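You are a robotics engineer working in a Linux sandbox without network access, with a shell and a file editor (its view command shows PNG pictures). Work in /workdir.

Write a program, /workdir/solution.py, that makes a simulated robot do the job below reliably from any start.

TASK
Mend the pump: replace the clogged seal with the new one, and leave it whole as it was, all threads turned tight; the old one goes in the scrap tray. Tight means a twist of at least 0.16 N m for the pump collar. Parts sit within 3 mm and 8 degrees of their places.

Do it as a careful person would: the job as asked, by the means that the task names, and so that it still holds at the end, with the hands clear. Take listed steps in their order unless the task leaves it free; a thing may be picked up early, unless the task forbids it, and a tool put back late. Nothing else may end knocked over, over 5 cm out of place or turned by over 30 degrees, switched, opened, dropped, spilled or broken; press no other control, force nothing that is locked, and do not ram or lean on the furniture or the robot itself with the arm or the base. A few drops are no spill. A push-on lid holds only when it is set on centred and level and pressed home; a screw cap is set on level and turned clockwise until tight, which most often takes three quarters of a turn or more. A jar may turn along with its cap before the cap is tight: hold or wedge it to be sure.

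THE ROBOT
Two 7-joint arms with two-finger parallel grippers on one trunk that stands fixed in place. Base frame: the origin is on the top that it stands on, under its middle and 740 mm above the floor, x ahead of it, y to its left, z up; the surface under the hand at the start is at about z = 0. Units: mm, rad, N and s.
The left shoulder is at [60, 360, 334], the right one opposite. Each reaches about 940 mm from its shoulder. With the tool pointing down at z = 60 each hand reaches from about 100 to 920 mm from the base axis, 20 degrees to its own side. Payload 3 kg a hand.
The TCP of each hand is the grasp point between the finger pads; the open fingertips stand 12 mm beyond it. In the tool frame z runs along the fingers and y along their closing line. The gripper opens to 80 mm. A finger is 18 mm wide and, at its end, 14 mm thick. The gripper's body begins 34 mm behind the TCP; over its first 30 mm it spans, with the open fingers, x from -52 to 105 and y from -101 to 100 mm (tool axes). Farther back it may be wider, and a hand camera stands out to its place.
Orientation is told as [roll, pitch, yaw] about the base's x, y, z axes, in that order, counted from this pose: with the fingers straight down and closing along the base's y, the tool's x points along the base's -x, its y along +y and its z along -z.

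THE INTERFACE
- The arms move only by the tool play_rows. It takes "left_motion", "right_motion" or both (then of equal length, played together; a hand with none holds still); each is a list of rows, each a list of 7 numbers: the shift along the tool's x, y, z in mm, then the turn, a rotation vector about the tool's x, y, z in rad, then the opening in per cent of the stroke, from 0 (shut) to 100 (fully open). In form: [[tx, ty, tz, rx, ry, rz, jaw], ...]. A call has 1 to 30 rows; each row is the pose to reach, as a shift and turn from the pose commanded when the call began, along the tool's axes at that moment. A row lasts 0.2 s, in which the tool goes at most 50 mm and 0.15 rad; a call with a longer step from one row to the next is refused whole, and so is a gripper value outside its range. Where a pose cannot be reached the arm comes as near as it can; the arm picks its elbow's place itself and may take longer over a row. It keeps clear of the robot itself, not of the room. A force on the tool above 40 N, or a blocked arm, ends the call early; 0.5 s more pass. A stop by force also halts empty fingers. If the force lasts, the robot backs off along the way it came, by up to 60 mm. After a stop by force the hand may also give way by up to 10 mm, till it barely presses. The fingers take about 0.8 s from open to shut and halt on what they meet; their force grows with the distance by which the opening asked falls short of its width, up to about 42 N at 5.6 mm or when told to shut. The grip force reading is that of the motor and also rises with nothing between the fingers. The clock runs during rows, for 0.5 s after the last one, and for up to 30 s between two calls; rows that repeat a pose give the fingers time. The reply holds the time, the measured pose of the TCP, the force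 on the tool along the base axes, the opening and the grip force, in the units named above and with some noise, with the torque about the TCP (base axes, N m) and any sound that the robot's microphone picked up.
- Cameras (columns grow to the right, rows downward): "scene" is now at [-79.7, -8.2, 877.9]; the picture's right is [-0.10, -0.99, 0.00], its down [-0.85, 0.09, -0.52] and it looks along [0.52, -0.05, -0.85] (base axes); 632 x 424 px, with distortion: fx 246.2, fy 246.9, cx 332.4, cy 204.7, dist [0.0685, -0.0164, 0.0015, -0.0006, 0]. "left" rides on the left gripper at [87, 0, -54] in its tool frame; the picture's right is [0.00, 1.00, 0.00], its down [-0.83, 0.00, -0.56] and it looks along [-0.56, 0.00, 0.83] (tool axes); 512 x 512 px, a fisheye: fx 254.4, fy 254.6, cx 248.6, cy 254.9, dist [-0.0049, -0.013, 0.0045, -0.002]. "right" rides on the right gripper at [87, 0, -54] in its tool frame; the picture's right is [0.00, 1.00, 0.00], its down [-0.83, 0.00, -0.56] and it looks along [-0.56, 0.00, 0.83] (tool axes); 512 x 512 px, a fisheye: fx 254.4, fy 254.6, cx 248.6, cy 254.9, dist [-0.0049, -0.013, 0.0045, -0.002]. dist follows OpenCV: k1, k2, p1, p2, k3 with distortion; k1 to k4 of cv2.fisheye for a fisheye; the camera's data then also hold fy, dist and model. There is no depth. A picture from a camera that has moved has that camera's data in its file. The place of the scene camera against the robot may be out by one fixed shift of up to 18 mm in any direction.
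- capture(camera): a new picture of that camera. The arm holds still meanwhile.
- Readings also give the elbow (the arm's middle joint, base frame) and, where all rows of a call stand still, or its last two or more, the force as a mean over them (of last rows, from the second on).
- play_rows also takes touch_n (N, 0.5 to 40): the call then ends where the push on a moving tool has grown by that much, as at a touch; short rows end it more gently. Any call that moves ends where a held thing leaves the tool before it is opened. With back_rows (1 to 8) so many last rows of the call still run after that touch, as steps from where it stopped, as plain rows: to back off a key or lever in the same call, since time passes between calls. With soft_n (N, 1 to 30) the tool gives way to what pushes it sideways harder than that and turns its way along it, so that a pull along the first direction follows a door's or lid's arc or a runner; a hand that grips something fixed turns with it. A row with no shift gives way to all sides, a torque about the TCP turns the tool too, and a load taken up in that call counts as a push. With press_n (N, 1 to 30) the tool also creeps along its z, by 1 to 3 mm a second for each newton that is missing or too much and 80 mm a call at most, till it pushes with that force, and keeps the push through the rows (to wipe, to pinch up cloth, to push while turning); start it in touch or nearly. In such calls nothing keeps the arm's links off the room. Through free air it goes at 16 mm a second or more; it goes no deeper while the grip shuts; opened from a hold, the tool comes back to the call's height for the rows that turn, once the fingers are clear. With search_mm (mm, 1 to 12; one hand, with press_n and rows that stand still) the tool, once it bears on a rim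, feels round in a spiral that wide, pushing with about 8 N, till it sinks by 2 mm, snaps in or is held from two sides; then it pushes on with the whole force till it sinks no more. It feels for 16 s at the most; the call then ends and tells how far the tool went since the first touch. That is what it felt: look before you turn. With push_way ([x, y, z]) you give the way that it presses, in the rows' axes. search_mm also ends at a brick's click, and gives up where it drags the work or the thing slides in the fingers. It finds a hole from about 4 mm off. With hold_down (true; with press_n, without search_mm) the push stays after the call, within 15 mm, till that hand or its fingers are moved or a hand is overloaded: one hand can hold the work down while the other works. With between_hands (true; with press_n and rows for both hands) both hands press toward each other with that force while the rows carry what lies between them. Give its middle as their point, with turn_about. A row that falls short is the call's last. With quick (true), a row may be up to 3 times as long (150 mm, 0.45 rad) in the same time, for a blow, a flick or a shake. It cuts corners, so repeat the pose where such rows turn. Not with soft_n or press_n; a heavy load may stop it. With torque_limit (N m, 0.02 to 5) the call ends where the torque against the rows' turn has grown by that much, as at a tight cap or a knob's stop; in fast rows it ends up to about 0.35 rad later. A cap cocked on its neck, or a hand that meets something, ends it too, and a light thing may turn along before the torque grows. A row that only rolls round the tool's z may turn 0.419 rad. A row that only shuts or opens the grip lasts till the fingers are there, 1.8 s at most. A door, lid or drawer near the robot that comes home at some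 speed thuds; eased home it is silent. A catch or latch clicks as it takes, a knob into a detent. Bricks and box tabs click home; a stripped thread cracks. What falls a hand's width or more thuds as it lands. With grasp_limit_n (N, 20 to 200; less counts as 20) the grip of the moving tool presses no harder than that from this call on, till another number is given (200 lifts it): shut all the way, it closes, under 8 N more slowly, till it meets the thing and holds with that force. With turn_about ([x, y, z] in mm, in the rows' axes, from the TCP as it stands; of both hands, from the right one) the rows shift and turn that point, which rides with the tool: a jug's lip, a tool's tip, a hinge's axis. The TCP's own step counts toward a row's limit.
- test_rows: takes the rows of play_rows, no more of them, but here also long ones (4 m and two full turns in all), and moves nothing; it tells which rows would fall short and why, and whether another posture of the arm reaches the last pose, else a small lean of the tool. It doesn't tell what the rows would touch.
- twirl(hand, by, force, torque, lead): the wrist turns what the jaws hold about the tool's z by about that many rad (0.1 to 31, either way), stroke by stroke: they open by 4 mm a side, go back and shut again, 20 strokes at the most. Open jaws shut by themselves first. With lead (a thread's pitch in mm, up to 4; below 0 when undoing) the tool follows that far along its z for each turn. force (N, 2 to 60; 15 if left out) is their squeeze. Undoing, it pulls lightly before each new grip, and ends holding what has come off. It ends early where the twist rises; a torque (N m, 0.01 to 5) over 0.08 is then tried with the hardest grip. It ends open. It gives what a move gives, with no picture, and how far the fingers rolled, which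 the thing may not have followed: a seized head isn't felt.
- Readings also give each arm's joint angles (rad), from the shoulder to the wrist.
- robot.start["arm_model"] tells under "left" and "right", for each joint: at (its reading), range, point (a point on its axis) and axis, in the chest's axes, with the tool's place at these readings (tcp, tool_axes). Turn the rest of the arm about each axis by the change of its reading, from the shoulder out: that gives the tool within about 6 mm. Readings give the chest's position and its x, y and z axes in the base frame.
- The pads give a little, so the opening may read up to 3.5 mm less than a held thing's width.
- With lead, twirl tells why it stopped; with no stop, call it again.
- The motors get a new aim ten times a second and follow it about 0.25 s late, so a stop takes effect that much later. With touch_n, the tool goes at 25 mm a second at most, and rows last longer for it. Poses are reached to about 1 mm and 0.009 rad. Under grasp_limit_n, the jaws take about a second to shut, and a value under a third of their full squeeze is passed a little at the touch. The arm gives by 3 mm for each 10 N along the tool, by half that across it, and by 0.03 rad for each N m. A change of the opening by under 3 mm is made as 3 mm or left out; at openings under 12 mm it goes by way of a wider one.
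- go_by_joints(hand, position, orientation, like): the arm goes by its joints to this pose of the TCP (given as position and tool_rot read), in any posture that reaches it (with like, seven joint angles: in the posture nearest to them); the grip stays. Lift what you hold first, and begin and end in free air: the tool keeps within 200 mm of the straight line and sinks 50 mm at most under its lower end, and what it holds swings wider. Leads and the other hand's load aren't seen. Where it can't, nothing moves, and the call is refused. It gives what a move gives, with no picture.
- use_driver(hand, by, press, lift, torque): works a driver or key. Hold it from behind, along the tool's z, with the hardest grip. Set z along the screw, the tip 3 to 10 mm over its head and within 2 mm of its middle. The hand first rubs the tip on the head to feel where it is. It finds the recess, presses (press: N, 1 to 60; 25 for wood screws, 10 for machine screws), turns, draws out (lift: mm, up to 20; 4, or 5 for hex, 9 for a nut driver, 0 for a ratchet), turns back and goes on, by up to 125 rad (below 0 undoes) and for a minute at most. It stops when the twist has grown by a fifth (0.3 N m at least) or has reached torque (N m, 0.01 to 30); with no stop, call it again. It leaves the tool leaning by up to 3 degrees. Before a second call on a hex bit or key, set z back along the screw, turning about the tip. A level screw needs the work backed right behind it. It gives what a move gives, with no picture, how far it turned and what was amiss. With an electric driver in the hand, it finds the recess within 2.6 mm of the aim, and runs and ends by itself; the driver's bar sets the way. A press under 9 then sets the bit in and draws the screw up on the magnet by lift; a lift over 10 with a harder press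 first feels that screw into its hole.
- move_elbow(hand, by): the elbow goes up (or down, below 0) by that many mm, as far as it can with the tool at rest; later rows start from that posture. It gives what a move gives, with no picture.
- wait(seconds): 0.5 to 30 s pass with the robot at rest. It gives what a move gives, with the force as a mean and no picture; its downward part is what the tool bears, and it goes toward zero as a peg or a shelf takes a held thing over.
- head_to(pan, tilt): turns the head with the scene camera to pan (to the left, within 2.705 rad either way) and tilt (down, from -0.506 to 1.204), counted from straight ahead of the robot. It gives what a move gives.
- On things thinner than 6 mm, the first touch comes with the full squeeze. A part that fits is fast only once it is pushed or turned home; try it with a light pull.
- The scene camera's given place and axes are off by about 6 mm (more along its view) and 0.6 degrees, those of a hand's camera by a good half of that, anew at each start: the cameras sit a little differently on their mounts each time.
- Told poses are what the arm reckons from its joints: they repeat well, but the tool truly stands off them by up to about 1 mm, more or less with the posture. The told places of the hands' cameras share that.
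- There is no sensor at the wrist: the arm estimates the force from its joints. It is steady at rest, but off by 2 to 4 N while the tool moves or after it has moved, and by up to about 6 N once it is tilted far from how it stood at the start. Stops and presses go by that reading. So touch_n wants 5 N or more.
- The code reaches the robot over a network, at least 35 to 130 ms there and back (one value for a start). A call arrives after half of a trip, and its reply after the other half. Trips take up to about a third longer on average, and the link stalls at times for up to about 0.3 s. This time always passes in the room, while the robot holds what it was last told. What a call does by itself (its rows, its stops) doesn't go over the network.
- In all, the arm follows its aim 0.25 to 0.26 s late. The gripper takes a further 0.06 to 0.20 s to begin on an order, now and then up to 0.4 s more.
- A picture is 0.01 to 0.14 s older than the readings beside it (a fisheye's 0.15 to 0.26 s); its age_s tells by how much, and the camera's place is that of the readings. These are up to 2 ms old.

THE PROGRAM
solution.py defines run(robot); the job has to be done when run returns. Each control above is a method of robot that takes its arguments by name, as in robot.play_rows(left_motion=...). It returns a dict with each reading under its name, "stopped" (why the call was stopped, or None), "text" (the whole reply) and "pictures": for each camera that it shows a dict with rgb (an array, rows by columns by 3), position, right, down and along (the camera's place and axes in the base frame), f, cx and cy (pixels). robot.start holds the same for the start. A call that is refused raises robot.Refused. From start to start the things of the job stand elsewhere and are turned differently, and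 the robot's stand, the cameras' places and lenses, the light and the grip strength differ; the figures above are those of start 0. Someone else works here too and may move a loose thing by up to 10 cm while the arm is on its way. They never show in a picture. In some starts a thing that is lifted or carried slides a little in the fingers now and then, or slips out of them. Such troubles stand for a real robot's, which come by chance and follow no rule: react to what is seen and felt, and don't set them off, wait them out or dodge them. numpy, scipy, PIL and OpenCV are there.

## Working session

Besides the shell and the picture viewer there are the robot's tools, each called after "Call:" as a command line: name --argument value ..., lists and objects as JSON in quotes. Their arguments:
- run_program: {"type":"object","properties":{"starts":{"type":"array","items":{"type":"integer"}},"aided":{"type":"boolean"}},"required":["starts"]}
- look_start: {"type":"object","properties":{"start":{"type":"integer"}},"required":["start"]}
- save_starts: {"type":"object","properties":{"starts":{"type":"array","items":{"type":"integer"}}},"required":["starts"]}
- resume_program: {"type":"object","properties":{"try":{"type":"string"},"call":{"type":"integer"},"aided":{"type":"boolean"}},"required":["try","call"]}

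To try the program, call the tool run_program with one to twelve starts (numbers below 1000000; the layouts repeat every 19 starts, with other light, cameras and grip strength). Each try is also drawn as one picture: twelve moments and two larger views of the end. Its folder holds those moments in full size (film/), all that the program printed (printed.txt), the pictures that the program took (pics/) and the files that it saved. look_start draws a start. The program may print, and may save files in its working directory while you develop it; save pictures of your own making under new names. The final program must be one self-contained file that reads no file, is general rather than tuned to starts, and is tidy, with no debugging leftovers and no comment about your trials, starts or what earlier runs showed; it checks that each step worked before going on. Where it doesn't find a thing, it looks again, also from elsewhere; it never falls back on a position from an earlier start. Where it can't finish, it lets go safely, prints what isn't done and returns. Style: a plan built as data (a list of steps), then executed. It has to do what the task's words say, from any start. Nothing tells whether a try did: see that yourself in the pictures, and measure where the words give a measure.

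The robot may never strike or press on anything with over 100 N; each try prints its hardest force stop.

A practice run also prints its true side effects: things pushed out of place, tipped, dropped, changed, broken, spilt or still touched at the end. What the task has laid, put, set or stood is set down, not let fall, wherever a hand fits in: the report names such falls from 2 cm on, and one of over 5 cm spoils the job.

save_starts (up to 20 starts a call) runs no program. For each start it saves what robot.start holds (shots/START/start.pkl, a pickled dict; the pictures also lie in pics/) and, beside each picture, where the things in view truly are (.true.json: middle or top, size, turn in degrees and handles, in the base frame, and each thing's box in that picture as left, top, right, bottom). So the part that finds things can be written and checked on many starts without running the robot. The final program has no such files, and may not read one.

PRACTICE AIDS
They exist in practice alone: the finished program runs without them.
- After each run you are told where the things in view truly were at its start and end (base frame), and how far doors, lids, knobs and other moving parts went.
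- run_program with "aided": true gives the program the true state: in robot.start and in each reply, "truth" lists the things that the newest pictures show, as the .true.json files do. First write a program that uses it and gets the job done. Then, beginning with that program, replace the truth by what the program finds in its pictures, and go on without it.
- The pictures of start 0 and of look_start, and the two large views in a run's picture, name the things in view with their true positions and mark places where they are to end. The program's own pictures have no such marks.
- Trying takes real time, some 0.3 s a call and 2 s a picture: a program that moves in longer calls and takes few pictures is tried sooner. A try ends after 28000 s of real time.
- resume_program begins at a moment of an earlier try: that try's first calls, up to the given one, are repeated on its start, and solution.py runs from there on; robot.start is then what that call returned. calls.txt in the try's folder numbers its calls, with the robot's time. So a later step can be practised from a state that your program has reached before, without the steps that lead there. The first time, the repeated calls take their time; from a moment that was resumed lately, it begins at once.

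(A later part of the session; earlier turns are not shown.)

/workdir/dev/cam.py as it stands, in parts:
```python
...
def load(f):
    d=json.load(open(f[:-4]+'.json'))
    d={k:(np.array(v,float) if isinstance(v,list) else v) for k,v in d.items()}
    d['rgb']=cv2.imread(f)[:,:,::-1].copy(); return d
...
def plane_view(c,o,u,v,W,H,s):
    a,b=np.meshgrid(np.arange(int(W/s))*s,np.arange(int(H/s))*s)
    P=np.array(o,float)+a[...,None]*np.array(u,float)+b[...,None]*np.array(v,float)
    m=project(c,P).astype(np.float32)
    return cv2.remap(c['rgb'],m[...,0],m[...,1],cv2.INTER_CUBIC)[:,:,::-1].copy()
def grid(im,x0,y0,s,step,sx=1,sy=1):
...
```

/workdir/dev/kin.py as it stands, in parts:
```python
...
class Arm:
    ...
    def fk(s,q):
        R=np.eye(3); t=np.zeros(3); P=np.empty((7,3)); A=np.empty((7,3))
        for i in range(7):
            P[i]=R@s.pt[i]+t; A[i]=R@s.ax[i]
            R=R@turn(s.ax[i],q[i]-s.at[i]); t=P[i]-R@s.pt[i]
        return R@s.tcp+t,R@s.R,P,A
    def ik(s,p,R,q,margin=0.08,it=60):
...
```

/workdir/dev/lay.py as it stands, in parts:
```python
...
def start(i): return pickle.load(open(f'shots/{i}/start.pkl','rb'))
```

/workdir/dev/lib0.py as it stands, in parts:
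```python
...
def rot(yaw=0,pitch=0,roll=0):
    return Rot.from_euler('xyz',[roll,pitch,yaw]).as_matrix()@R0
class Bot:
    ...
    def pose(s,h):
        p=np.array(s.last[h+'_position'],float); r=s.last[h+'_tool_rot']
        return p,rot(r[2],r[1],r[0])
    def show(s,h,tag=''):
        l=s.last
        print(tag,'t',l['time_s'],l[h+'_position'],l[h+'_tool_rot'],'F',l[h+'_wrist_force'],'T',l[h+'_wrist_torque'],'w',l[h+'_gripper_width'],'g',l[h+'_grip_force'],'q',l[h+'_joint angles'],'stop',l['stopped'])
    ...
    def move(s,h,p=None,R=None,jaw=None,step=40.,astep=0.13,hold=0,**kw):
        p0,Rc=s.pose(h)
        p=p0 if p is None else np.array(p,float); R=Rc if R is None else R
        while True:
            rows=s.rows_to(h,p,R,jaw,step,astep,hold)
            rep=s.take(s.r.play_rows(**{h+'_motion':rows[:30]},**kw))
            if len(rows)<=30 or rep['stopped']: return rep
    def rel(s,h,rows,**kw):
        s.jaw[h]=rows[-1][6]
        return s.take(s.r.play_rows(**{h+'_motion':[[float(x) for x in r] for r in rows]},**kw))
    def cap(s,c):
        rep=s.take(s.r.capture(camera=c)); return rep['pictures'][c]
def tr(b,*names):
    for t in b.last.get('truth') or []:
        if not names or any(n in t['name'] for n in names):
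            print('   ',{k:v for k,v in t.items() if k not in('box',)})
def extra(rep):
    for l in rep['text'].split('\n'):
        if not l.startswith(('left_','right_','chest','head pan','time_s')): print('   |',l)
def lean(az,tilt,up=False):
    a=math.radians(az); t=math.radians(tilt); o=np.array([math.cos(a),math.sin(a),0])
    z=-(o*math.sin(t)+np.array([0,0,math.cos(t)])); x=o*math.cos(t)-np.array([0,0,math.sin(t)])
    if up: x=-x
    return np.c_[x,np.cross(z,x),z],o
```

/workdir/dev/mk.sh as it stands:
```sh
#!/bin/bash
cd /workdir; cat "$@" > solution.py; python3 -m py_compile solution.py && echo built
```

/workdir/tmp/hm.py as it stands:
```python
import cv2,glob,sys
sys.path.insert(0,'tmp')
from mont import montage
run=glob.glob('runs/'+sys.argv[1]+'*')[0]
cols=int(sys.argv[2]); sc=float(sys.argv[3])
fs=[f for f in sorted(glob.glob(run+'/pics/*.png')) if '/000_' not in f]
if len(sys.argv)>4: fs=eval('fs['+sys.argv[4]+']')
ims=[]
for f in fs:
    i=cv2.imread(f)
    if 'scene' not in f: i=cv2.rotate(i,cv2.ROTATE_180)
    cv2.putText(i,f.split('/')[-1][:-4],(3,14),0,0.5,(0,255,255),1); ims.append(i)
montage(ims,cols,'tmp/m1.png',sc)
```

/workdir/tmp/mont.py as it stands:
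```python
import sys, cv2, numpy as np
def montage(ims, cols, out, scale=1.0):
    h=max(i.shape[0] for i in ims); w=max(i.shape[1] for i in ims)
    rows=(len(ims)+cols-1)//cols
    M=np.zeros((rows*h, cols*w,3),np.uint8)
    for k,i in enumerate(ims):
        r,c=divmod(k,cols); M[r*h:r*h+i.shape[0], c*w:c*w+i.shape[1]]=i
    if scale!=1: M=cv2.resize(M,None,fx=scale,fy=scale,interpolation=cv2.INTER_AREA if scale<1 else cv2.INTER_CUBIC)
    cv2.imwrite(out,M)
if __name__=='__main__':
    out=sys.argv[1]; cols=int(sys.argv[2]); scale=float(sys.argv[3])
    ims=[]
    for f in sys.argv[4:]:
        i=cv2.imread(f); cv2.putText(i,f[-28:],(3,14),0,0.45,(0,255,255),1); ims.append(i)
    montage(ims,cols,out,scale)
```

View /workdir/tmp/m1.png

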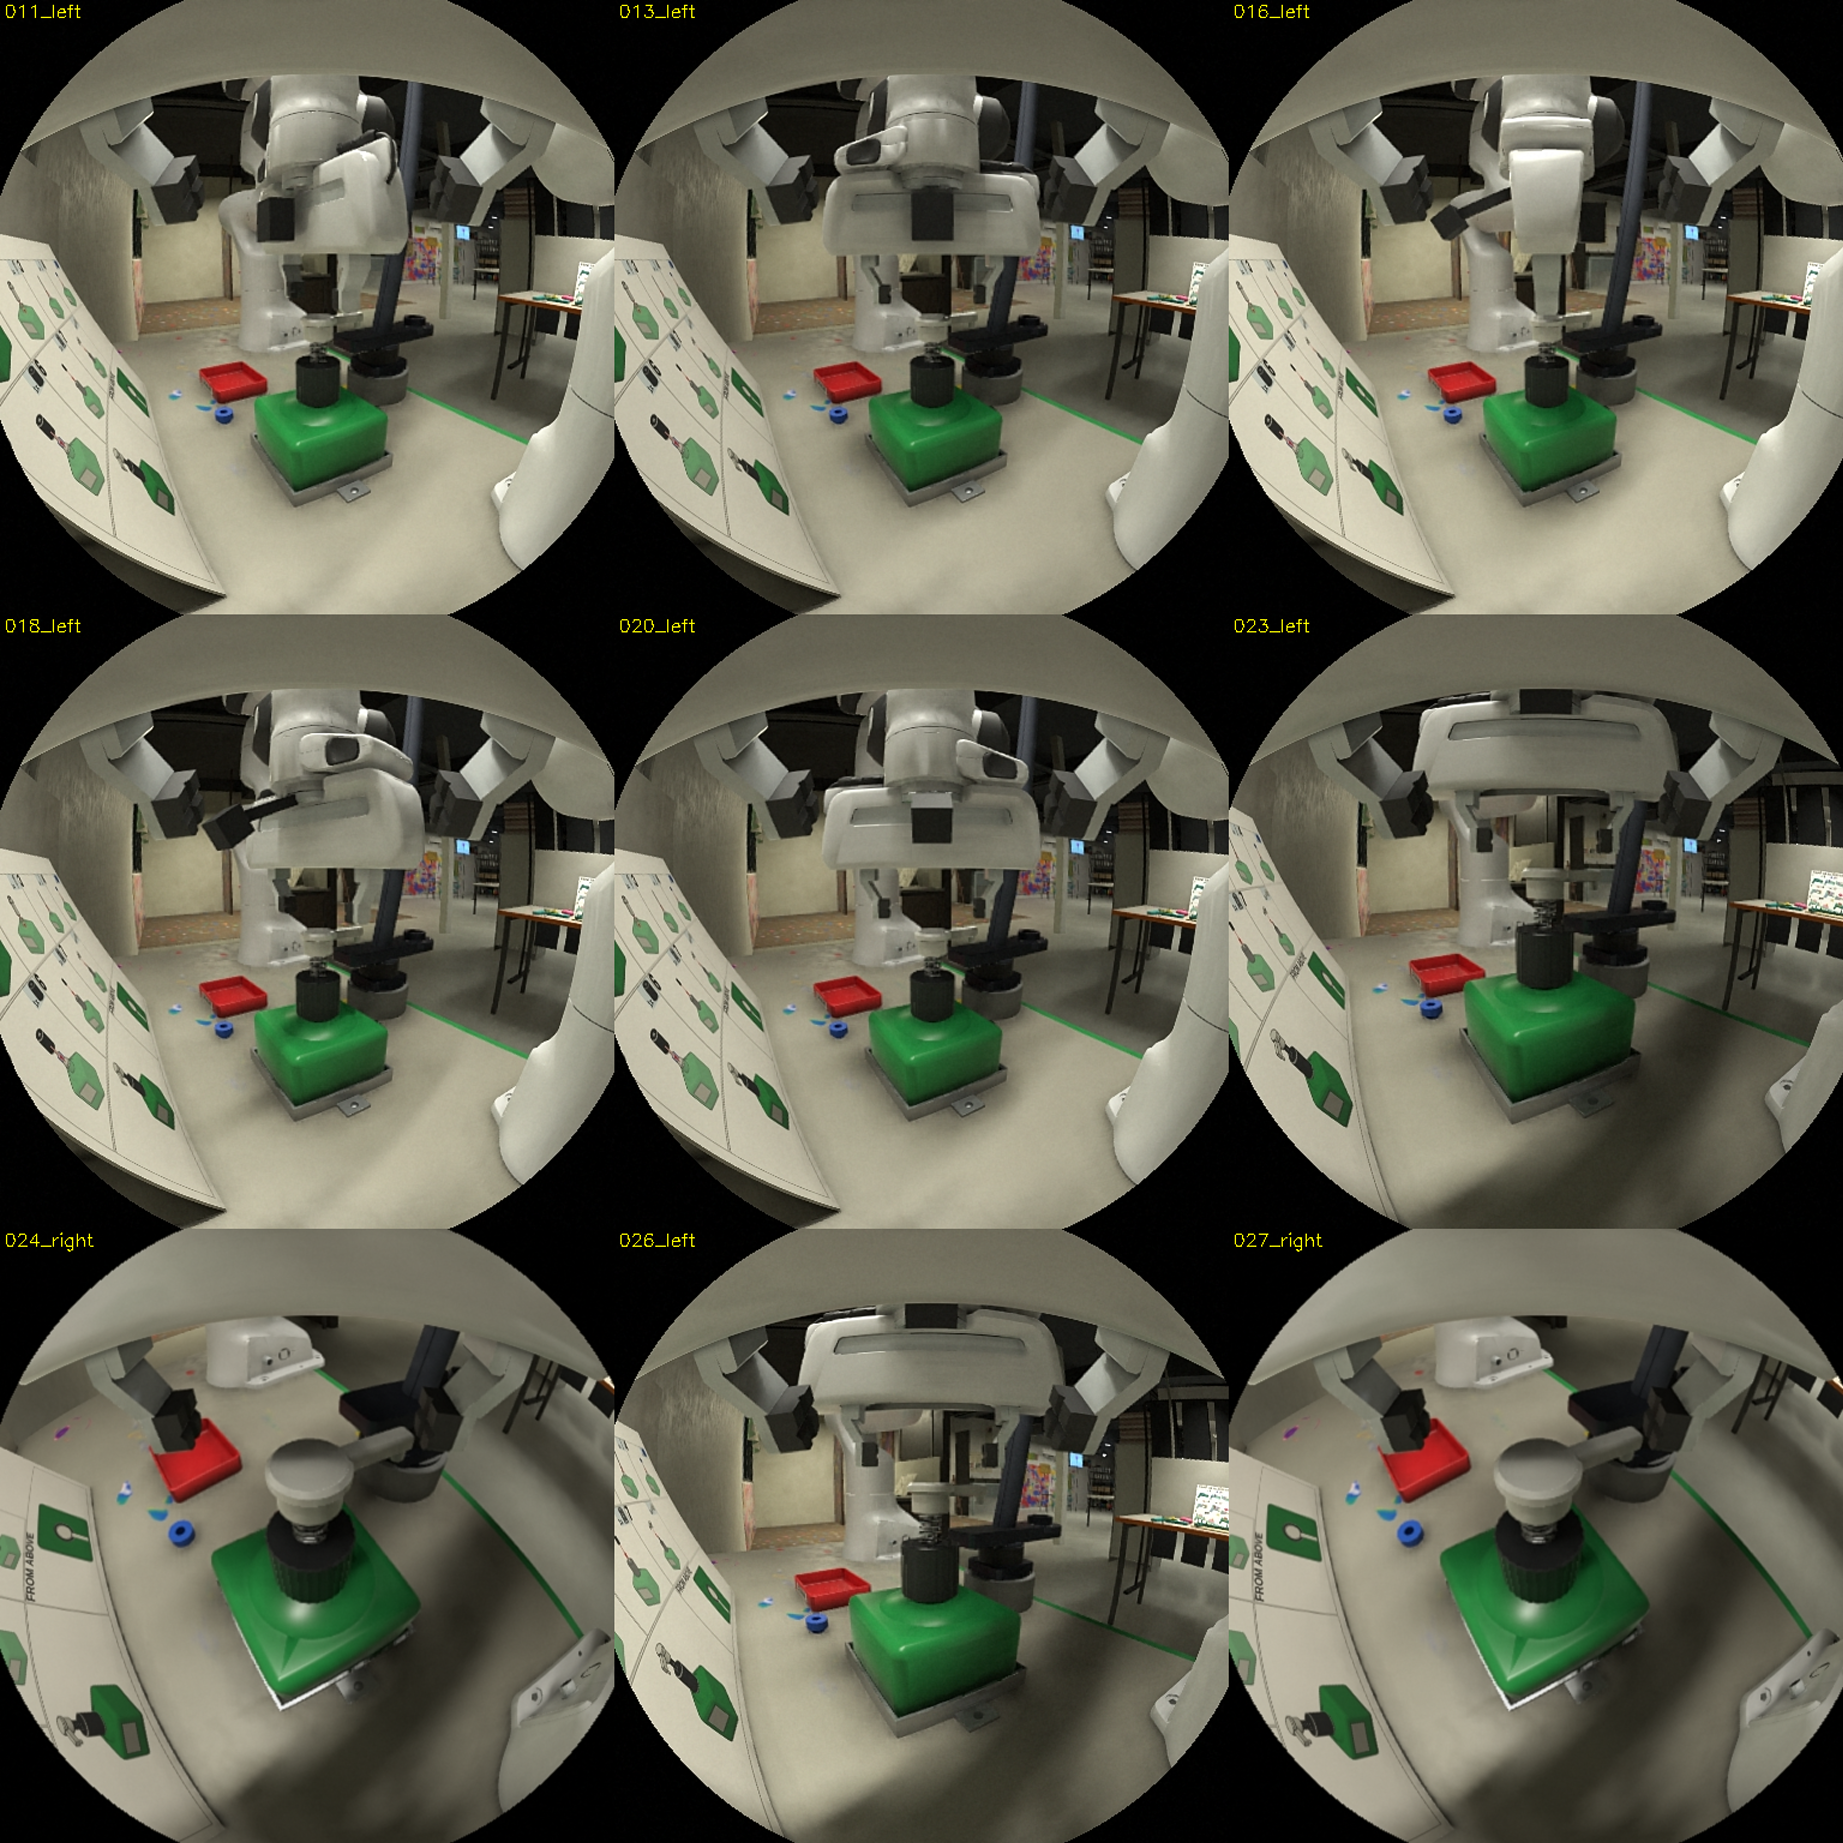

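```bash
cd /workdir; python3 - <<'EOF'
import sys; sys.path[:0]=['dev','tmp']
from cam import *; from mont import montage
u=np.array([np.cos(np.radians(150)),np.sin(np.radians(150)),0])
J=np.array([170,100,0.])
ims=[]
for f in ('016','013'):
    c=load(f'runs/005_start2/pics/{f}_left.png'); print(c['position'])
    ims.append(grid(plane_view(c,J-u*150+[0,0,440],u,[0,0,-1],300,300,0.45),-150,250,0.45,20,1,-1))
c=load(f'runs/005_start2/pics/026_left.png'); print(c['position'])
im=plane_view(c,J-u*75+[0,0,190],u,[0,0,-1],150,150,0.225); im=np.clip((im/255.)**0.6*255,0,255).astype(np.uint8)
ims.append(grid(im,-75,190,0.225,10,1,-1))
montage(ims,3,'tmp/m1.png')
EOF
```

```text
[315.8 351.6 224.7]
[315.8 351.6 224.7]
[288.1 302.8 167. ]
```

View /workdir/tmp/m1.png

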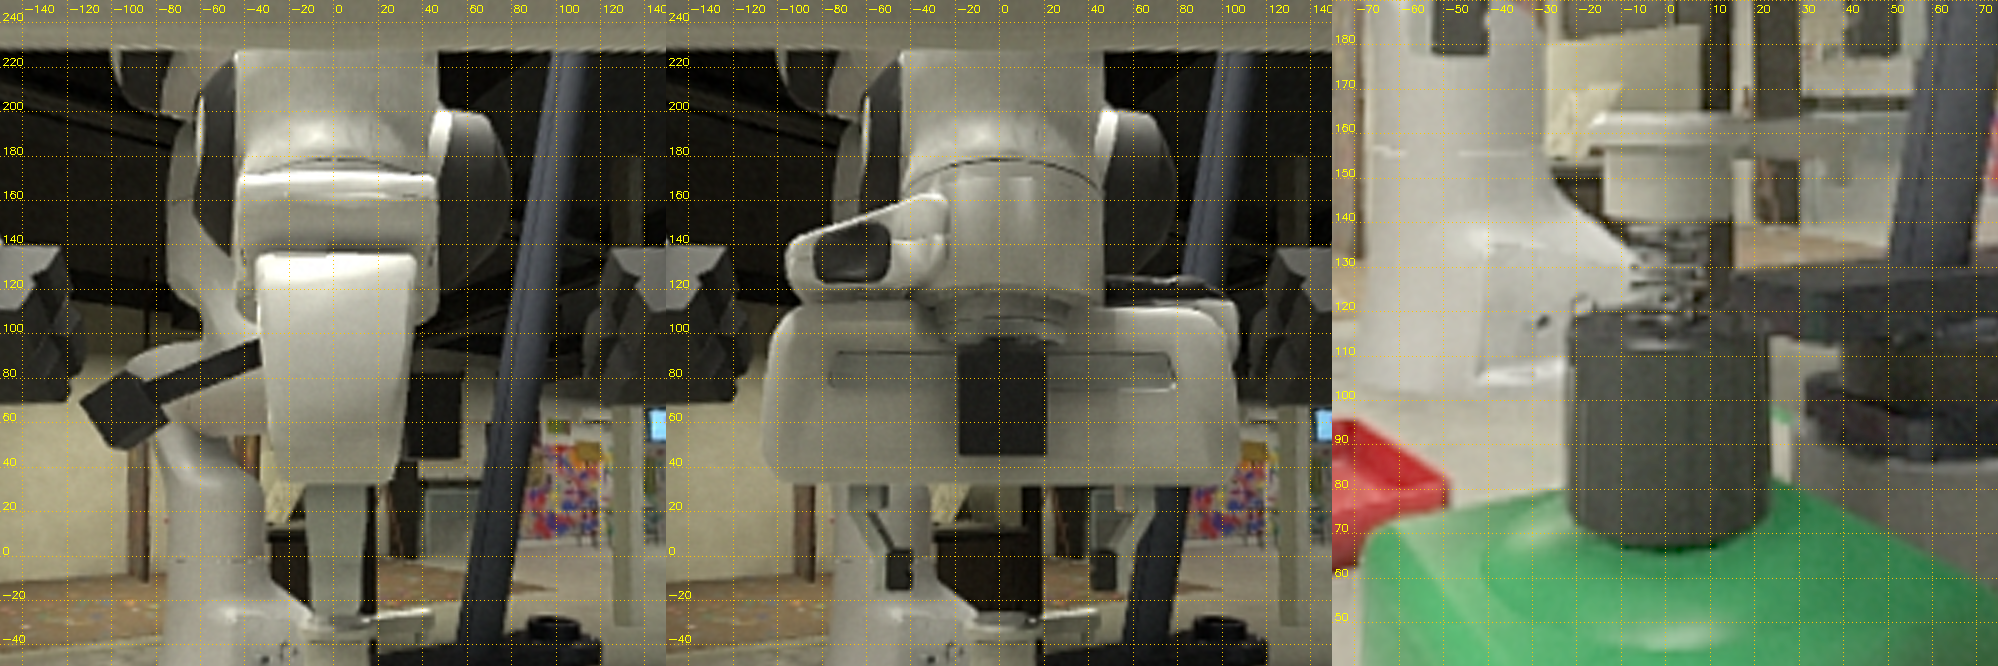

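```bash
cd /workdir; cat > tmp/s2.py <<'EOF'
import sys; sys.path[:0]=['dev']
from kin import *; from lay import *; from lib0 import rot
np.set_printoptions(precision=3,suppress=True,linewidth=200)
st=start(2); arms={h:Arm(st['arm_model'][h],np.array([0,0,334.])) for h in ('left','right')}
def follow(A,q,p,R):
    p0,R0,_,_=A.fk(q); rv=Rot.from_matrix(R@R0.T).as_rotvec(); n=int(max(np.linalg.norm(p-p0)/20,np.linalg.norm(rv)/0.07))+1
    for k in range(1,n+1):
        q=A.ik(p0+(p-p0)*k/n,Rot.from_rotvec(rv*k/n).as_matrix()@R0,q,margin=0.005)
        if q is None: return None
    return q
seq=[([486.4,301.3,400],[0.091, -0.401, 0.04, 2.313, 0.017, 1.23, 0.122]),([299.4, 99.9, 380.7],[0.342, -0.707, 0.403, 2.543, 0.269, 1.274, 0.578]),([370.3, 170.3, 319.6],[0.239, -0.583, 0.29, 2.646, 0.187, 1.072, 0.391]),([370.7, 60.5, 320.1],[0.276, -0.377, 0.468, 2.459, 0.188, 1.03, 0.616]),([369.8, -33.0, 319.5],[0.284, -0.152, 0.602, 2.248, 0.098, 1.023, 0.831]),([310.3, 149.3, 249.7],[0.351, -0.625, 0.379, 2.855, 0.288, 0.895, 0.478]),([309.3, 40.0, 250.3],[0.351, -0.363, 0.567, 2.628, 0.258, 0.845, 0.714]),([310.1, -60.2, 250.2],[0.316, -0.084, 0.714, 2.372, 0.075, 0.84, 0.979]),([281.0, 99.5, 213.6],[0.417, -0.503, 0.51, 2.862, 0.354, 0.747, 0.611]),([279.7, -29.9, 214.5],[0.332, -0.154, 0.737, 2.539, 0.147, 0.724, 0.955]),([169.8, 100.2, 259.1],[0.648, -0.913, 0.581, 2.939, 0.499, 1.089, 0.778])]
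A=arms['left']; qq=np.array(seq[0][1])
for (p0,q0),(p1,q1) in zip(seq,seq[1:]):
    q=follow(A,np.array(q0),np.array(p1),rot(0)); qq=follow(A,qq,np.array(p1),rot(0)); print(q-q1, qq-q1, A.fk(q1)[0]-p1)
A=arms['right']
seq=[([545.7,-144.2,400],None),([259.7, -60.3, 349.9],[0.574, -0.648, 0.365, 2.597, 0.236, 1.171, 0.777]),([169.6, 100.3, 260.3],[0.572, -0.173, 0.757, 2.412, 0.154, 0.866, 1.222]),([170.0, 99.9, 156.7],[0.557, 0.117, 0.764, 2.484, -0.143, 0.583, 1.44])]
q=A.at
for p,q1 in seq:
    q=follow(A,q,np.array(p),rot(0)); print(q, q1)
for i in range(19):
    s=start(i); print(i,s['left_joint angles'],s['right_joint angles'])
EOF
python3 tmp/s2.py
```

```text
[ 0.001  0.     0.001 -0.     0.001  0.001 -0.002] [ 0.001  0.     0.001 -0.     0.001  0.001 -0.002] [0.482 0.356 0.138]
[-0.002 -0.003  0.004  0.002 -0.003 -0.005  0.004] [-0.002 -0.004  0.005  0.002 -0.002 -0.005  0.003] [-0.317  0.01  -0.377]
[-0.002  0.001 -0.002 -0.001  0.006  0.001 -0.004] [-0.004  0.     0.001 -0.001  0.007  0.001 -0.005] [-0.45  -0.17  -0.108]
[-0.002 -0.001  0.001 -0.     0.003 -0.001 -0.005] [-0.006 -0.001  0.005 -0.     0.004 -0.001 -0.005] [-0.397 -0.001 -0.42 ]
[-0.007 -0.001  0.008  0.001 -0.     0.001  0.003] [-0.012 -0.002  0.014  0.001  0.004  0.002 -0.   ] [ 0.14  -0.879  0.821]
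[-0.002 -0.004  0.001  0.003  0.004 -0.004 -0.004] [-0.013 -0.006  0.014  0.003  0.011 -0.003 -0.009] [-0.174 -0.203 -0.265]
[-0.003 -0.003  0.003  0.003  0.002 -0.006 -0.002] [-0.022 -0.005  0.023  0.003  0.005 -0.006 -0.004] [-0.027  0.379 -0.404]
[-0.01   0.005  0.009 -0.006 -0.     0.011  0.   ] [-0.025  0.001  0.026 -0.007  0.011  0.014 -0.009] [ 0.169 -0.197  0.54 ]
[-0.002 -0.    -0.001  0.001  0.01  -0.002 -0.012] [-0.032 -0.004  0.029  0.001  0.019 -0.001 -0.019] [-0.539 -0.267  0.149]
[ 0.031  0.011 -0.037  0.007 -0.018 -0.016  0.016] [ 0.013  0.002 -0.018  0.006 -0.001 -0.008  0.001] [-0.076 -0.089  0.216]
[ 0.338 -0.09   0.078  1.998  0.007  1.234  0.412] None
[ 0.59  -0.643  0.35   2.596  0.226  1.168  0.785] [0.574, -0.648, 0.365, 2.597, 0.236, 1.171, 0.777]
[ 0.598 -0.171  0.732  2.414  0.15   0.86   1.224] [0.572, -0.173, 0.757, 2.412, 0.154, 0.866, 1.222]
[ 0.573  0.113  0.749  2.488 -0.141  0.576  1.437] [0.557, 0.117, 0.764, 2.484, -0.143, 0.583, 1.44]
0 [0.059, -0.552, 0.192, 2.768, 0.126, 0.922, 0.147] [1.208, -0.148, -0.578, 2.154, -0.089, 1.115, 0.675]
1 [0.534, 0.051, 0.072, 2.129, -0.005, 0.962, 0.607] [0.08, -0.443, 0.093, 2.667, 0.049, 0.918, 0.134]
2 [0.093, -0.389, 0.04, 2.363, 0.017, 1.166, 0.122] [0.339, -0.002, 0.079, 2.185, 0.0, 0.958, 0.417]
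3 [0.028, -0.571, 0.01, 2.609, 0.007, 1.105, 0.035] [0.651, 0.084, 0.075, 2.033, -0.007, 1.026, 0.731]
4 [-0.461, -0.466, 0.045, 2.515, 0.023, 1.091, -0.431] [0.78, -0.028, 0.087, 2.103, 0.002, 1.066, 0.866]
5 [-0.134, -0.599, -0.024, 2.552, -0.014, 1.187, -0.15] [0.663, 0.101, 0.101, 1.908, -0.01, 1.133, 0.768]
6 [-0.421, -0.335, 0.063, 2.44, 0.024, 1.035, -0.374] [0.014, -0.473, -0.01, 2.562, -0.005, 1.054, 0.005]
7 [-0.106, -0.433, -0.005, 2.459, -0.002, 1.115, -0.11] [0.504, -0.045, 0.094, 2.292, 0.005, 0.895, 0.593]
8 [0.262, -0.117, 0.086, 2.286, 0.01, 0.972, 0.34] [0.857, -0.501, -0.436, 2.477, -0.225, 1.136, 0.565]
9 [-0.515, -0.461, -0.01, 2.424, -0.005, 1.178, -0.522] [0.749, 0.204, 0.082, 1.827, -0.019, 1.112, 0.836]
10 [0.661, 0.07, 0.077, 1.96, -0.005, 1.112, 0.74] [-0.611, -0.513, 0.003, 2.595, 0.003, 1.059, -0.609]
11 [-0.29, -0.3, -0.005, 2.403, -0.002, 1.037, -0.293] [1.187, -0.197, -0.579, 2.203, -0.12, 1.105, 0.67]
12 [0.541, -0.344, -0.077, 2.361, -0.028, 1.122, 0.48] [0.096, -0.307, 0.08, 2.452, 0.028, 0.995, 0.157]
13 [-0.23, -0.363, -0.023, 2.382, -0.01, 1.122, -0.244] [0.028, -0.093, 0.602, 2.072, 0.058, 1.148, 0.604]
14 [0.426, -0.593, -0.129, 2.578, -0.079, 1.154, 0.353] [0.422, -0.166, 0.08, 2.442, 0.019, 0.867, 0.487]
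15 [0.042, -0.222, 0.068, 2.456, 0.019, 0.908, 0.098] [0.375, 0.019, 0.087, 2.128, -0.002, 0.997, 0.463]
16 [-0.237, -0.386, -0.031, 2.377, -0.012, 1.148, -0.262] [0.653, 0.154, 0.094, 2.046, -0.017, 0.942, 0.757]
17 [0.012, -0.468, 0.047, 2.597, 0.026, 1.012, 0.04] [0.518, -0.115, 0.084, 2.183, 0.01, 1.072, 0.595]
18 [-0.314, -0.379, 0.002, 2.484, 0.0, 1.037, -0.314] [0.635, 0.082, 0.073, 2.084, -0.005, 0.977, 0.716]
```

```bash
cd /workdir; cat > dev/e4.py <<'EOF'
def run(robot):
    b=Bot(robot)
    for h in ('left','right'):
        p,R=b.pose(h); b.move(h,[p[0],p[1],400])
    J=np.array([170.,100.])
    Rl,o=lean(15,20,True)
    b.move('left',[330,170,350],Rl); b.show('left')
    b.move('left',np.r_[J,230],Rl); b.show('left'); b.cap('left')
    b.move('left',np.r_[J,190],Rl,jaw=50,hold=2); b.show('left'); b.cap('left')
    b.move('left',np.r_[J,158],Rl,step=10,hold=2); b.show('left'); b.cap('left')
    b.rel('left',[[0,0,0,0,0,0,0]]); b.show('left')
    b.move('left',np.r_[J,186],Rl,step=5,hold=2); b.show('left')
    R,o=lean(290,45)
    h='right'
    b.move(h,[400,-150,400],rot(1.0)); b.show(h)
    b.move(h,[330,-100,330],rot(1.9)); b.show(h)
    tip=np.r_[J,85]+o*25
    rep=b.move(h,tip-R[:,2]*12+o*70+[0,0,110],R); b.show(h); extra(rep)
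    rep=b.move(h,tip-R[:,2]*12+o*60+[0,0,30],R,hold=1); b.show(h); extra(rep); b.cap(h)
    rep=b.move(h,tip-R[:,2]*12,R,jaw=50,step=15,hold=1); b.show(h); extra(rep); b.cap(h)
    rep=b.move(h,tip-R[:,2]*12-[0,0,30],R,step=3,touch_n=6); b.show(h); extra(rep)
    way=R.T@[0,0,-1.]
    rep=b.rel(h,[[0,0,0,0,0,0,50/0.8]]*6,press_n=20,hold_down=True,push_way=[float(x) for x in way]); b.show(h); extra(rep)
    b.cap(h); b.cap('left'); b.cap('scene')
    up=Rl.T@[0,0,1.]
    for k in range(12):
        rep=b.rel('left',[[*(up*1),0,0,0,0]]+[[*(up*2),0,0,0,0]]*3); b.show('left','pull'); b.show('right','   hold'); extra(rep)
    b.cap(h); b.cap('left'); tr(b,'pump','jug','seal')
EOF
sed -i "s/if not l.startswith(('left_','right_','chest','head pan','time_s'))/if not l.startswith(('left_','right_','chest','head pan','time_s','left joints','right joints'))/" dev/lib0.py
dev/mk.sh dev/lib0.py dev/e4.py
```

```text
built
```

Call:
run_program --starts '[2]' --aided true

```text
start 2: the program ran to its end; ended at 46 s after 37 calls; force stops 0; side effects: mend jug is still touched; mend head is still touched; picture: runs/006_start2/film.png
truly, at the start (base frame, mm): new seal middle [245.0, -29.0, 8.0], turned -154.0 degrees; pump collar middle [170.0, 100.0, 100.0], turned -90.0 degrees; pump head middle [152.0, 100.0, 154.0], turned -90.0 degrees; scrap tray top [205.0, -137.0, 4.0], turned 97.0 degrees; pump leaflet middle [434.0, 31.0, 133.0], turned -85.0 degrees; scrap tray middle [205.0, -137.0, 13.0], turned 97.0 degrees
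truly, at the end (base frame, mm): pump plunger middle [170.0, 100.0, 105.0], turned -90.0 degrees; pump spring middle [170.0, 101.0, 131.0], turned -90.0 degrees; pump collar middle [170.0, 101.0, 100.0], turned -90.0 degrees; pump head middle [152.0, 100.0, 207.0], turned -89.0 degrees; green paint jug middle [170.0, 101.0, 46.0], turned -90.0 degrees; scrap tray middle [205.0, -137.0, 13.0], turned 97.0 degrees; pump leaflet middle [434.0, 31.0, 133.0], turned -85.0 degrees
38, 2.95, 0.759, 1.051, 0.726] stop None
   hold t 40.6 [184.2, 62.0, 85.1] [-0.002, -0.794, 1.922] F [-5.3, -2.6, 18.6] T [0.23, -0.25, -0.13] w 49.7 g 0.1 q [2.829, 1.45, -1.297, 2.765, 2.536, 1.623, -1.925] stop None
pull t 42.0 [170.2, 100.0, 204.9] [-0.002, 0.35, 0.263] F [1.1, 0.7, -0.3] T [-0.03, -0.05, -0.05] w 33.6 g 31.4 q [0.524, -0.646, 0.536, 2.946, 0.756, 1.058, 0.731] stop None
   hold t 42.0 [184.3, 62.0, 85.1] [-0.002, -0.794, 1.922] F [-5.3, -2.5, 18.5] T [0.23, -0.26, -0.13] w 49.7 g 0.0 q [2.829, 1.452, -1.297, 2.765, 2.536, 1.623, -1.925] stop None
pull t 43.4 [170.2, 99.9, 206.9] [-0.002, 0.35, 0.263] F [1.3, 0.9, -0.5] T [0.0, 0.02, -0.05] w 33.6 g 31.3 q [0.524, -0.653, 0.532, 2.944, 0.752, 1.066, 0.733] stop None
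   hold t 43.4 [184.3, 62.0, 85.1] [-0.002, -0.794, 1.922] F [-5.2, -2.5, 18.7] T [0.22, -0.25, -0.08] w 49.7 g 0.1 q [2.829, 1.452, -1.297, 2.765, 2.536, 1.623, -1.925] stop None
pull t 44.7 [170.1, 100.2, 208.7] [-0.002, 0.35, 0.263] F [1.7, 0.7, -1.2] T [-0.08, 0.11, -0.02] w 33.6 g 31.1 q [0.524, -0.658, 0.531, 2.943, 0.749, 1.073, 0.737] stop None
   hold t 44.7 [184.3, 62.0, 85.1] [-0.002, -0.794, 1.922] F [-5.1, -2.6, 18.6] T [0.23, -0.24, -0.1] w 49.7 g 0.0 q [2.829, 1.452, -1.297, 2.765, 2.536, 1.623, -1.925] stop None
pull t 46.1 [170.2, 100.1, 210.7] [-0.002, 0.35, 0.263] F [1.8, 1.1, -1.1] T [-0.17, 0.11, 0.01] w 33.6 g 31.3 q [0.524, -0.665, 0.527, 2.941, 0.747, 1.082, 0.738] stop None
   hold t 46.1 [184.3, 62.0, 85.1] [-0.002, -0.794, 1.922] F [-5.1, -2.9, 18.6] T [0.24, -0.24, -0.09] w 49.7 g 0.0 q [2.829, 1.452, -1.297, 2.765, 2.536, 1.623, -1.925] stop None
    {'name': 'pump plunger', 'centre': [170.0, 100.0, 105.0], 'size': [18.0, 18.0, 94.0], 'yaw': -90.0, 'tilt': 0, 'foot_top_z': [58.0, 152.0]}
    {'name': 'pump spring', 'centre': [170.0, 101.0, 131.0], 'size': [18.0, 18.0, 22.0], 'yaw': -90.0, 'tilt': 0, 'foot_top_z': [120.0, 142.0]}
    {'name': 'pump collar', 'centre': [170.0, 101.0, 100.0], 'size': [43.0, 43.0, 40.0], 'yaw': -90.0, 'tilt': 0, 'foot_top_z': [80.0, 120.0]}
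    {'name': 'pump head', 'centre': [152.0, 100.0, 207.0], 'size': [34.0, 69.0, 22.0], 'yaw': -89.0, 'tilt': 0, 'foot_top_z': [196.0, 218.0]}
    {'name': 'green paint jug', 'centre': [170.0, 101.0, 46.0], 'size': [110.0, 110.0, 92.0], 'yaw': -90.0, 'tilt': 0, 'foot_top_z': [0.0, 92.0]}
    {'name': 'pump leaflet', 'centre': [434.0, 31.0, 133.0], 'size': [420.0, 193.0, 265.0], 'yaw': -85.0, 'tilt': 0, 'foot_top_z': [0.0, 265.0]}
```

```bash
cd /workdir; r=$(ls -d runs/* | tail -1); echo $r; cut -c1-230 $r/printed.txt | head -42; python3 tmp/hm.py $(basename $r) 4 0.95
```

```text
runs/006_start2
 t 3.7 [329.4, 169.7, 350.5] [0.005, 0.344, 0.265] F [1.6, 2.0, -0.4] T [-0.08, 0.14, -0.02] w 80.1 g 0.1 q [0.22, -0.552, 0.229, 2.515, 0.326, 1.456, 0.579] stop None
 t 5.5 [169.3, 100.3, 230.2] [-0.004, 0.347, 0.262] F [1.3, 2.4, 0.2] T [-0.14, 0.19, -0.02] w 80.1 g 0.0 q [0.518, -0.728, 0.51, 2.923, 0.721, 1.155, 0.761] stop None
 t 7.0 [170.0, 99.9, 190.7] [-0.004, 0.358, 0.262] F [0.4, 0.1, -1.3] T [-0.05, 0.0, 0.05] w 50.0 g 0.0 q [0.52, -0.597, 0.555, 2.957, 0.784, 1.005, 0.705] stop None
 t 8.9 [170.2, 99.9, 157.5] [0.005, 0.347, 0.255] F [0.7, 2.2, 0.0] T [-0.18, -0.12, 0.12] w 50.0 g 0.0 q [0.515, -0.464, 0.602, 2.969, 0.822, 0.864, 0.665] stop None
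 t 10.5 [170.2, 99.9, 157.5] [0.005, 0.347, 0.255] F [0.8, 2.2, 0.2] T [-0.18, -0.13, 0.12] w 33.6 g 31.4 q [0.515, -0.466, 0.602, 2.969, 0.822, 0.864, 0.665] stop None
 t 12.7 [169.9, 100.0, 186.2] [0.003, 0.345, 0.264] F [0.6, 2.6, -2.0] T [-0.22, 0.03, -0.12] w 33.6 g 31.2 q [0.522, -0.583, 0.565, 2.958, 0.782, 0.984, 0.712] stop None
 t 14.9 [399.9, -150.3, 399.4] [0.0, -0.004, 1.002] F [-0.5, -1.2, 0.7] T [0.15, -0.14, 0.06] w 80.1 g 0.1 q [0.494, -0.501, 0.049, 2.396, 0.026, 1.243, -0.473] stop None
 t 16.9 [330.0, -100.0, 329.8] [0.005, 0.005, 1.899] F [-1.0, -1.9, -0.6] T [0.26, -0.12, 0.08] w 80.1 g 0.1 q [0.74, -0.529, 0.026, 2.597, 0.012, 1.08, -1.143] stop None
 t 18.9 [205.9, 2.8, 204.8] [-0.012, -0.794, 1.928] F [-2.0, -6.3, 2.7] T [0.42, -0.24, -0.25] w 80.1 g 0.1 q [1.614, -0.361, -0.497, 2.862, 1.538, 0.379, -2.248] stop None
 t 20.3 [201.5, 12.2, 123.0] [0.005, -0.78, 1.918] F [-3.1, -2.7, 1.0] T [0.16, -0.29, -0.27] w 80.1 g 0.2 q [1.632, 0.002, -0.515, 2.759, 1.923, 0.574, -2.618] stop None
 t 24.4 [185.0, 58.8, 98.8] [0.007, -0.785, 1.916] F [-1.7, -2.8, 0.6] T [0.23, -0.22, -0.17] w 50.0 g 0.0 q [2.709, 0.934, -1.372, 2.728, 2.243, 1.286, -2.211] stop None
   | right hand out of reach, approached as far as the arm can: row 5 (row 5: the arm would meet the other arm; short by 12.0 mm and 0.0 rad)
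 t 27.3 [183.9, 62.1, 85.2] [0.001, -0.785, 1.92] F [-2.1, -1.4, -0.2] T [0.15, -0.24, -0.07] w 50.0 g 0.2 q [2.833, 1.456, -1.299, 2.763, 2.529, 1.621, -1.918] stop stopped in row 7 (right hand): the force on the tool changed by 
   | stopped in row 7 (right hand): the force on the tool changed by as much as was asked; the commanded pose now lies on the row's line, as far along as the tool got
 t 29.1 [184.1, 62.0, 85.1] [-0.002, -0.794, 1.922] F [-5.5, -2.7, 18.5] T [0.23, -0.24, -0.12] w 49.7 g 0.0 q [2.829, 1.45, -1.297, 2.765, 2.536, 1.621, -1.925] stop None
pull t 30.8 [170.0, 100.1, 188.9] [-0.002, 0.35, 0.263] F [0.5, 2.2, -0.3] T [-0.19, -0.05, -0.05] w 33.6 g 30.9 q [0.524, -0.593, 0.557, 2.958, 0.782, 0.995, 0.709] stop None
   hold t 30.8 [184.1, 62.0, 85.1] [-0.002, -0.794, 1.922] F [-5.6, -2.6, 18.5] T [0.22, -0.26, -0.12] w 49.7 g 0.1 q [2.829, 1.45, -1.297, 2.765, 2.536, 1.621, -1.925] stop None
pull t 32.2 [169.6, 100.3, 189.0] [-0.002, 0.35, 0.263] F [1.1, 2.1, -6.7] T [-0.19, -0.07, -0.06] w 33.6 g 31.2 q [0.524, -0.595, 0.557, 2.96, 0.782, 0.997, 0.71] stop None
   hold t 32.2 [184.1, 62.0, 85.1] [-0.002, -0.794, 1.922] F [-5.6, -2.8, 18.4] T [0.24, -0.24, -0.14] w 49.7 g 0.0 q [2.829, 1.45, -1.297, 2.765, 2.536, 1.623, -1.925] stop None
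pull t 33.6 [169.3, 100.4, 188.9] [0.0, 0.35, 0.263] F [1.9, 1.6, -14.2] T [-0.17, 0.0, -0.1] w 33.6 g 30.7 q [0.525, -0.597, 0.557, 2.96, 0.782, 0.998, 0.712] stop None
   hold t 33.6 [184.1, 62.0, 85.1] [-0.002, -0.794, 1.922] F [-5.5, -2.7, 18.9] T [0.22, -0.25, -0.12] w 49.7 g 0.1 q [2.829, 1.45, -1.297, 2.765, 2.536, 1.623, -1.925] stop None
pull t 35.0 [169.5, 99.9, 189.9] [-0.002, 0.35, 0.263] F [2.0, 1.8, -17.2] T [-0.17, 0.01, -0.09] w 33.6 g 30.7 q [0.525, -0.599, 0.555, 2.958, 0.782, 1.0, 0.712] stop None
   hold t 35.0 [184.2, 62.0, 85.1] [-0.002, -0.794, 1.922] F [-5.5, -2.7, 18.7] T [0.23, -0.24, -0.12] w 49.7 g 0.1 q [2.829, 1.45, -1.297, 2.765, 2.536, 1.623, -1.925] stop None
pull t 36.4 [169.9, 100.1, 192.2] [-0.002, 0.35, 0.263] F [1.0, 1.9, -17.6] T [-0.26, -0.02, -0.07] w 33.6 g 31.3 q [0.524, -0.606, 0.553, 2.957, 0.777, 1.009, 0.714] stop None
   hold t 36.4 [184.2, 62.0, 85.1] [-0.002, -0.794, 1.922] F [-5.4, -2.7, 18.5] T [0.24, -0.27, -0.14] w 49.7 g 0.0 q [2.829, 1.45, -1.297, 2.765, 2.536, 1.621, -1.925] stop None
pull t 37.8 [171.0, 100.0, 198.9] [-0.004, 0.35, 0.263] F [1.4, 0.7, -0.9] T [-0.01, 0.1, -0.05] w 33.6 g 31.0 q [0.522, -0.627, 0.543, 2.951, 0.764, 1.035, 0.723] stop None
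   hold t 37.8 [184.2, 62.0, 85.1] [-0.002, -0.794, 1.922] F [-5.3, -2.7, 18.5] T [0.24, -0.25, -0.15] w 49.7 g 0.1 q [2.829, 1.45, -1.297, 2.765, 2.536, 1.623, -1.925] stop None
   | heard: pop
pull t 39.2 [170.4, 100.5, 201.1] [-0.002, 0.35, 0.263] F [0.9, 0.5, -0.5] T [0.04, -0.12, -0.2] w 33.6 g 31.2 q [0.522, -0.634, 0.539, 2.95, 0.761, 1.044, 0.724] stop None
   hold t 39.2 [184.2, 62.0, 85.1] [-0.002, -0.794, 1.922] F [-5.3, -2.5, 18.5] T [0.24, -0.25, -0.12] w 49.7 g 0.1 q [2.829, 1.45, -1.297, 2.765, 2.536, 1.623, -1.925] stop None
pull t 40.6 [170.1, 100.5, 202.5] [-0.002, 0.35, 0.263] F [1.3, 0.3, -0.8] T [0.0, -0.04, -0.12] w 33.6 g 30.4 q [0.524, -0.641, 0.538, 2.95, 0.759, 1.051, 0.726] stop None
   hold t 40.6 [184.2, 62.0, 85.1] [-0.002, -0.794, 1.922] F [-5.3, -2.6, 18.6] T [0.23, -0.25, -0.13] w 49.7 g 0.1 q [2.829, 1.45, -1.297, 2.765, 2.536, 1.623, -1.925] stop None
pull t 42.0 [170.2, 100.0, 204.9] [-0.002, 0.35, 0.263] F [1.1, 0.7, -0.3] T [-0.03, -0.05, -0.05] w 33.6 g 31.4 q [0.524, -0.646, 0.536, 2.946, 0.756, 1.058, 0.731] stop None
   hold t 42.0 [184.3, 62.0, 85.1] [-0.002, -0.794, 1.922] F [-5.3, -2.5, 18.5] T [0.23, -0.26, -0.13] w 49.7 g 0.0 q [2.829, 1.452, -1.297, 2.765, 2.536, 1.623, -1.925] stop None
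pull t 43.4 [170.2, 99.9, 206.9] [-0.002, 0.35, 0.263] F [1.3, 0.9, -0.5] T [0.0, 0.02, -0.05] w 33.6 g 31.3 q [0.524, -0.653, 0.532, 2.944, 0.752, 1.066, 0.733] stop None
   hold t 43.4 [184.3, 62.0, 85.1] [-0.002, -0.794, 1.922] F [-5.2, -2.5, 18.7] T [0.22, -0.25, -0.08] w 49.7 g 0.1 q [2.829, 1.452, -1.297, 2.765, 2.536, 1.623, -1.925] stop None
pull t 44.7 [170.1, 100.2, 208.7] [-0.002, 0.35, 0.263] F [1.7, 0.7, -1.2] T [-0.08, 0.11, -0.02] w 33.6 g 31.1 q [0.524, -0.658, 0.531, 2.943, 0.749, 1.073, 0.737] stop None
   hold t 44.7 [184.3, 62.0, 85.1] [-0.002, -0.794, 1.922] F [-5.1, -2.6, 18.6] T [0.23, -0.24, -0.1] w 49.7 g 0.0 q [2.829, 1.452, -1.297, 2.765, 2.536, 1.623, -1.925] stop None
pull t 46.1 [170.2, 100.1, 210.7] [-0.002, 0.35, 0.263] F [1.8, 1.1, -1.1] T [-0.17, 0.11, 0.01] w 33.6 g 31.3 q [0.524, -0.665, 0.527, 2.941, 0.747, 1.082, 0.738] stop None
   hold t 46.1 [184.3, 62.0, 85.1] [-0.002, -0.794, 1.922] F [-5.1, -2.9, 18.6] T [0.24, -0.24, -0.09] w 49.7 g 0.0 q [2.829, 1.452, -1.297, 2.765, 2.536, 1.623, -1.925] stop None
    {'name': 'pump plunger', 'centre': [170.0, 100.0, 105.0], 'size': [18.0, 18.0, 94.0], 'yaw': -90.0, 'tilt': 0, 'foot_top_z': [58.0, 152.0]}
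    {'name': 'pump spring', 'centre': [170.0, 101.0, 131.0], 'size': [18.0, 18.0, 22.0], 'yaw': -90.0, 'tilt': 0, 'foot_top_z': [120.0, 142.0]}
```

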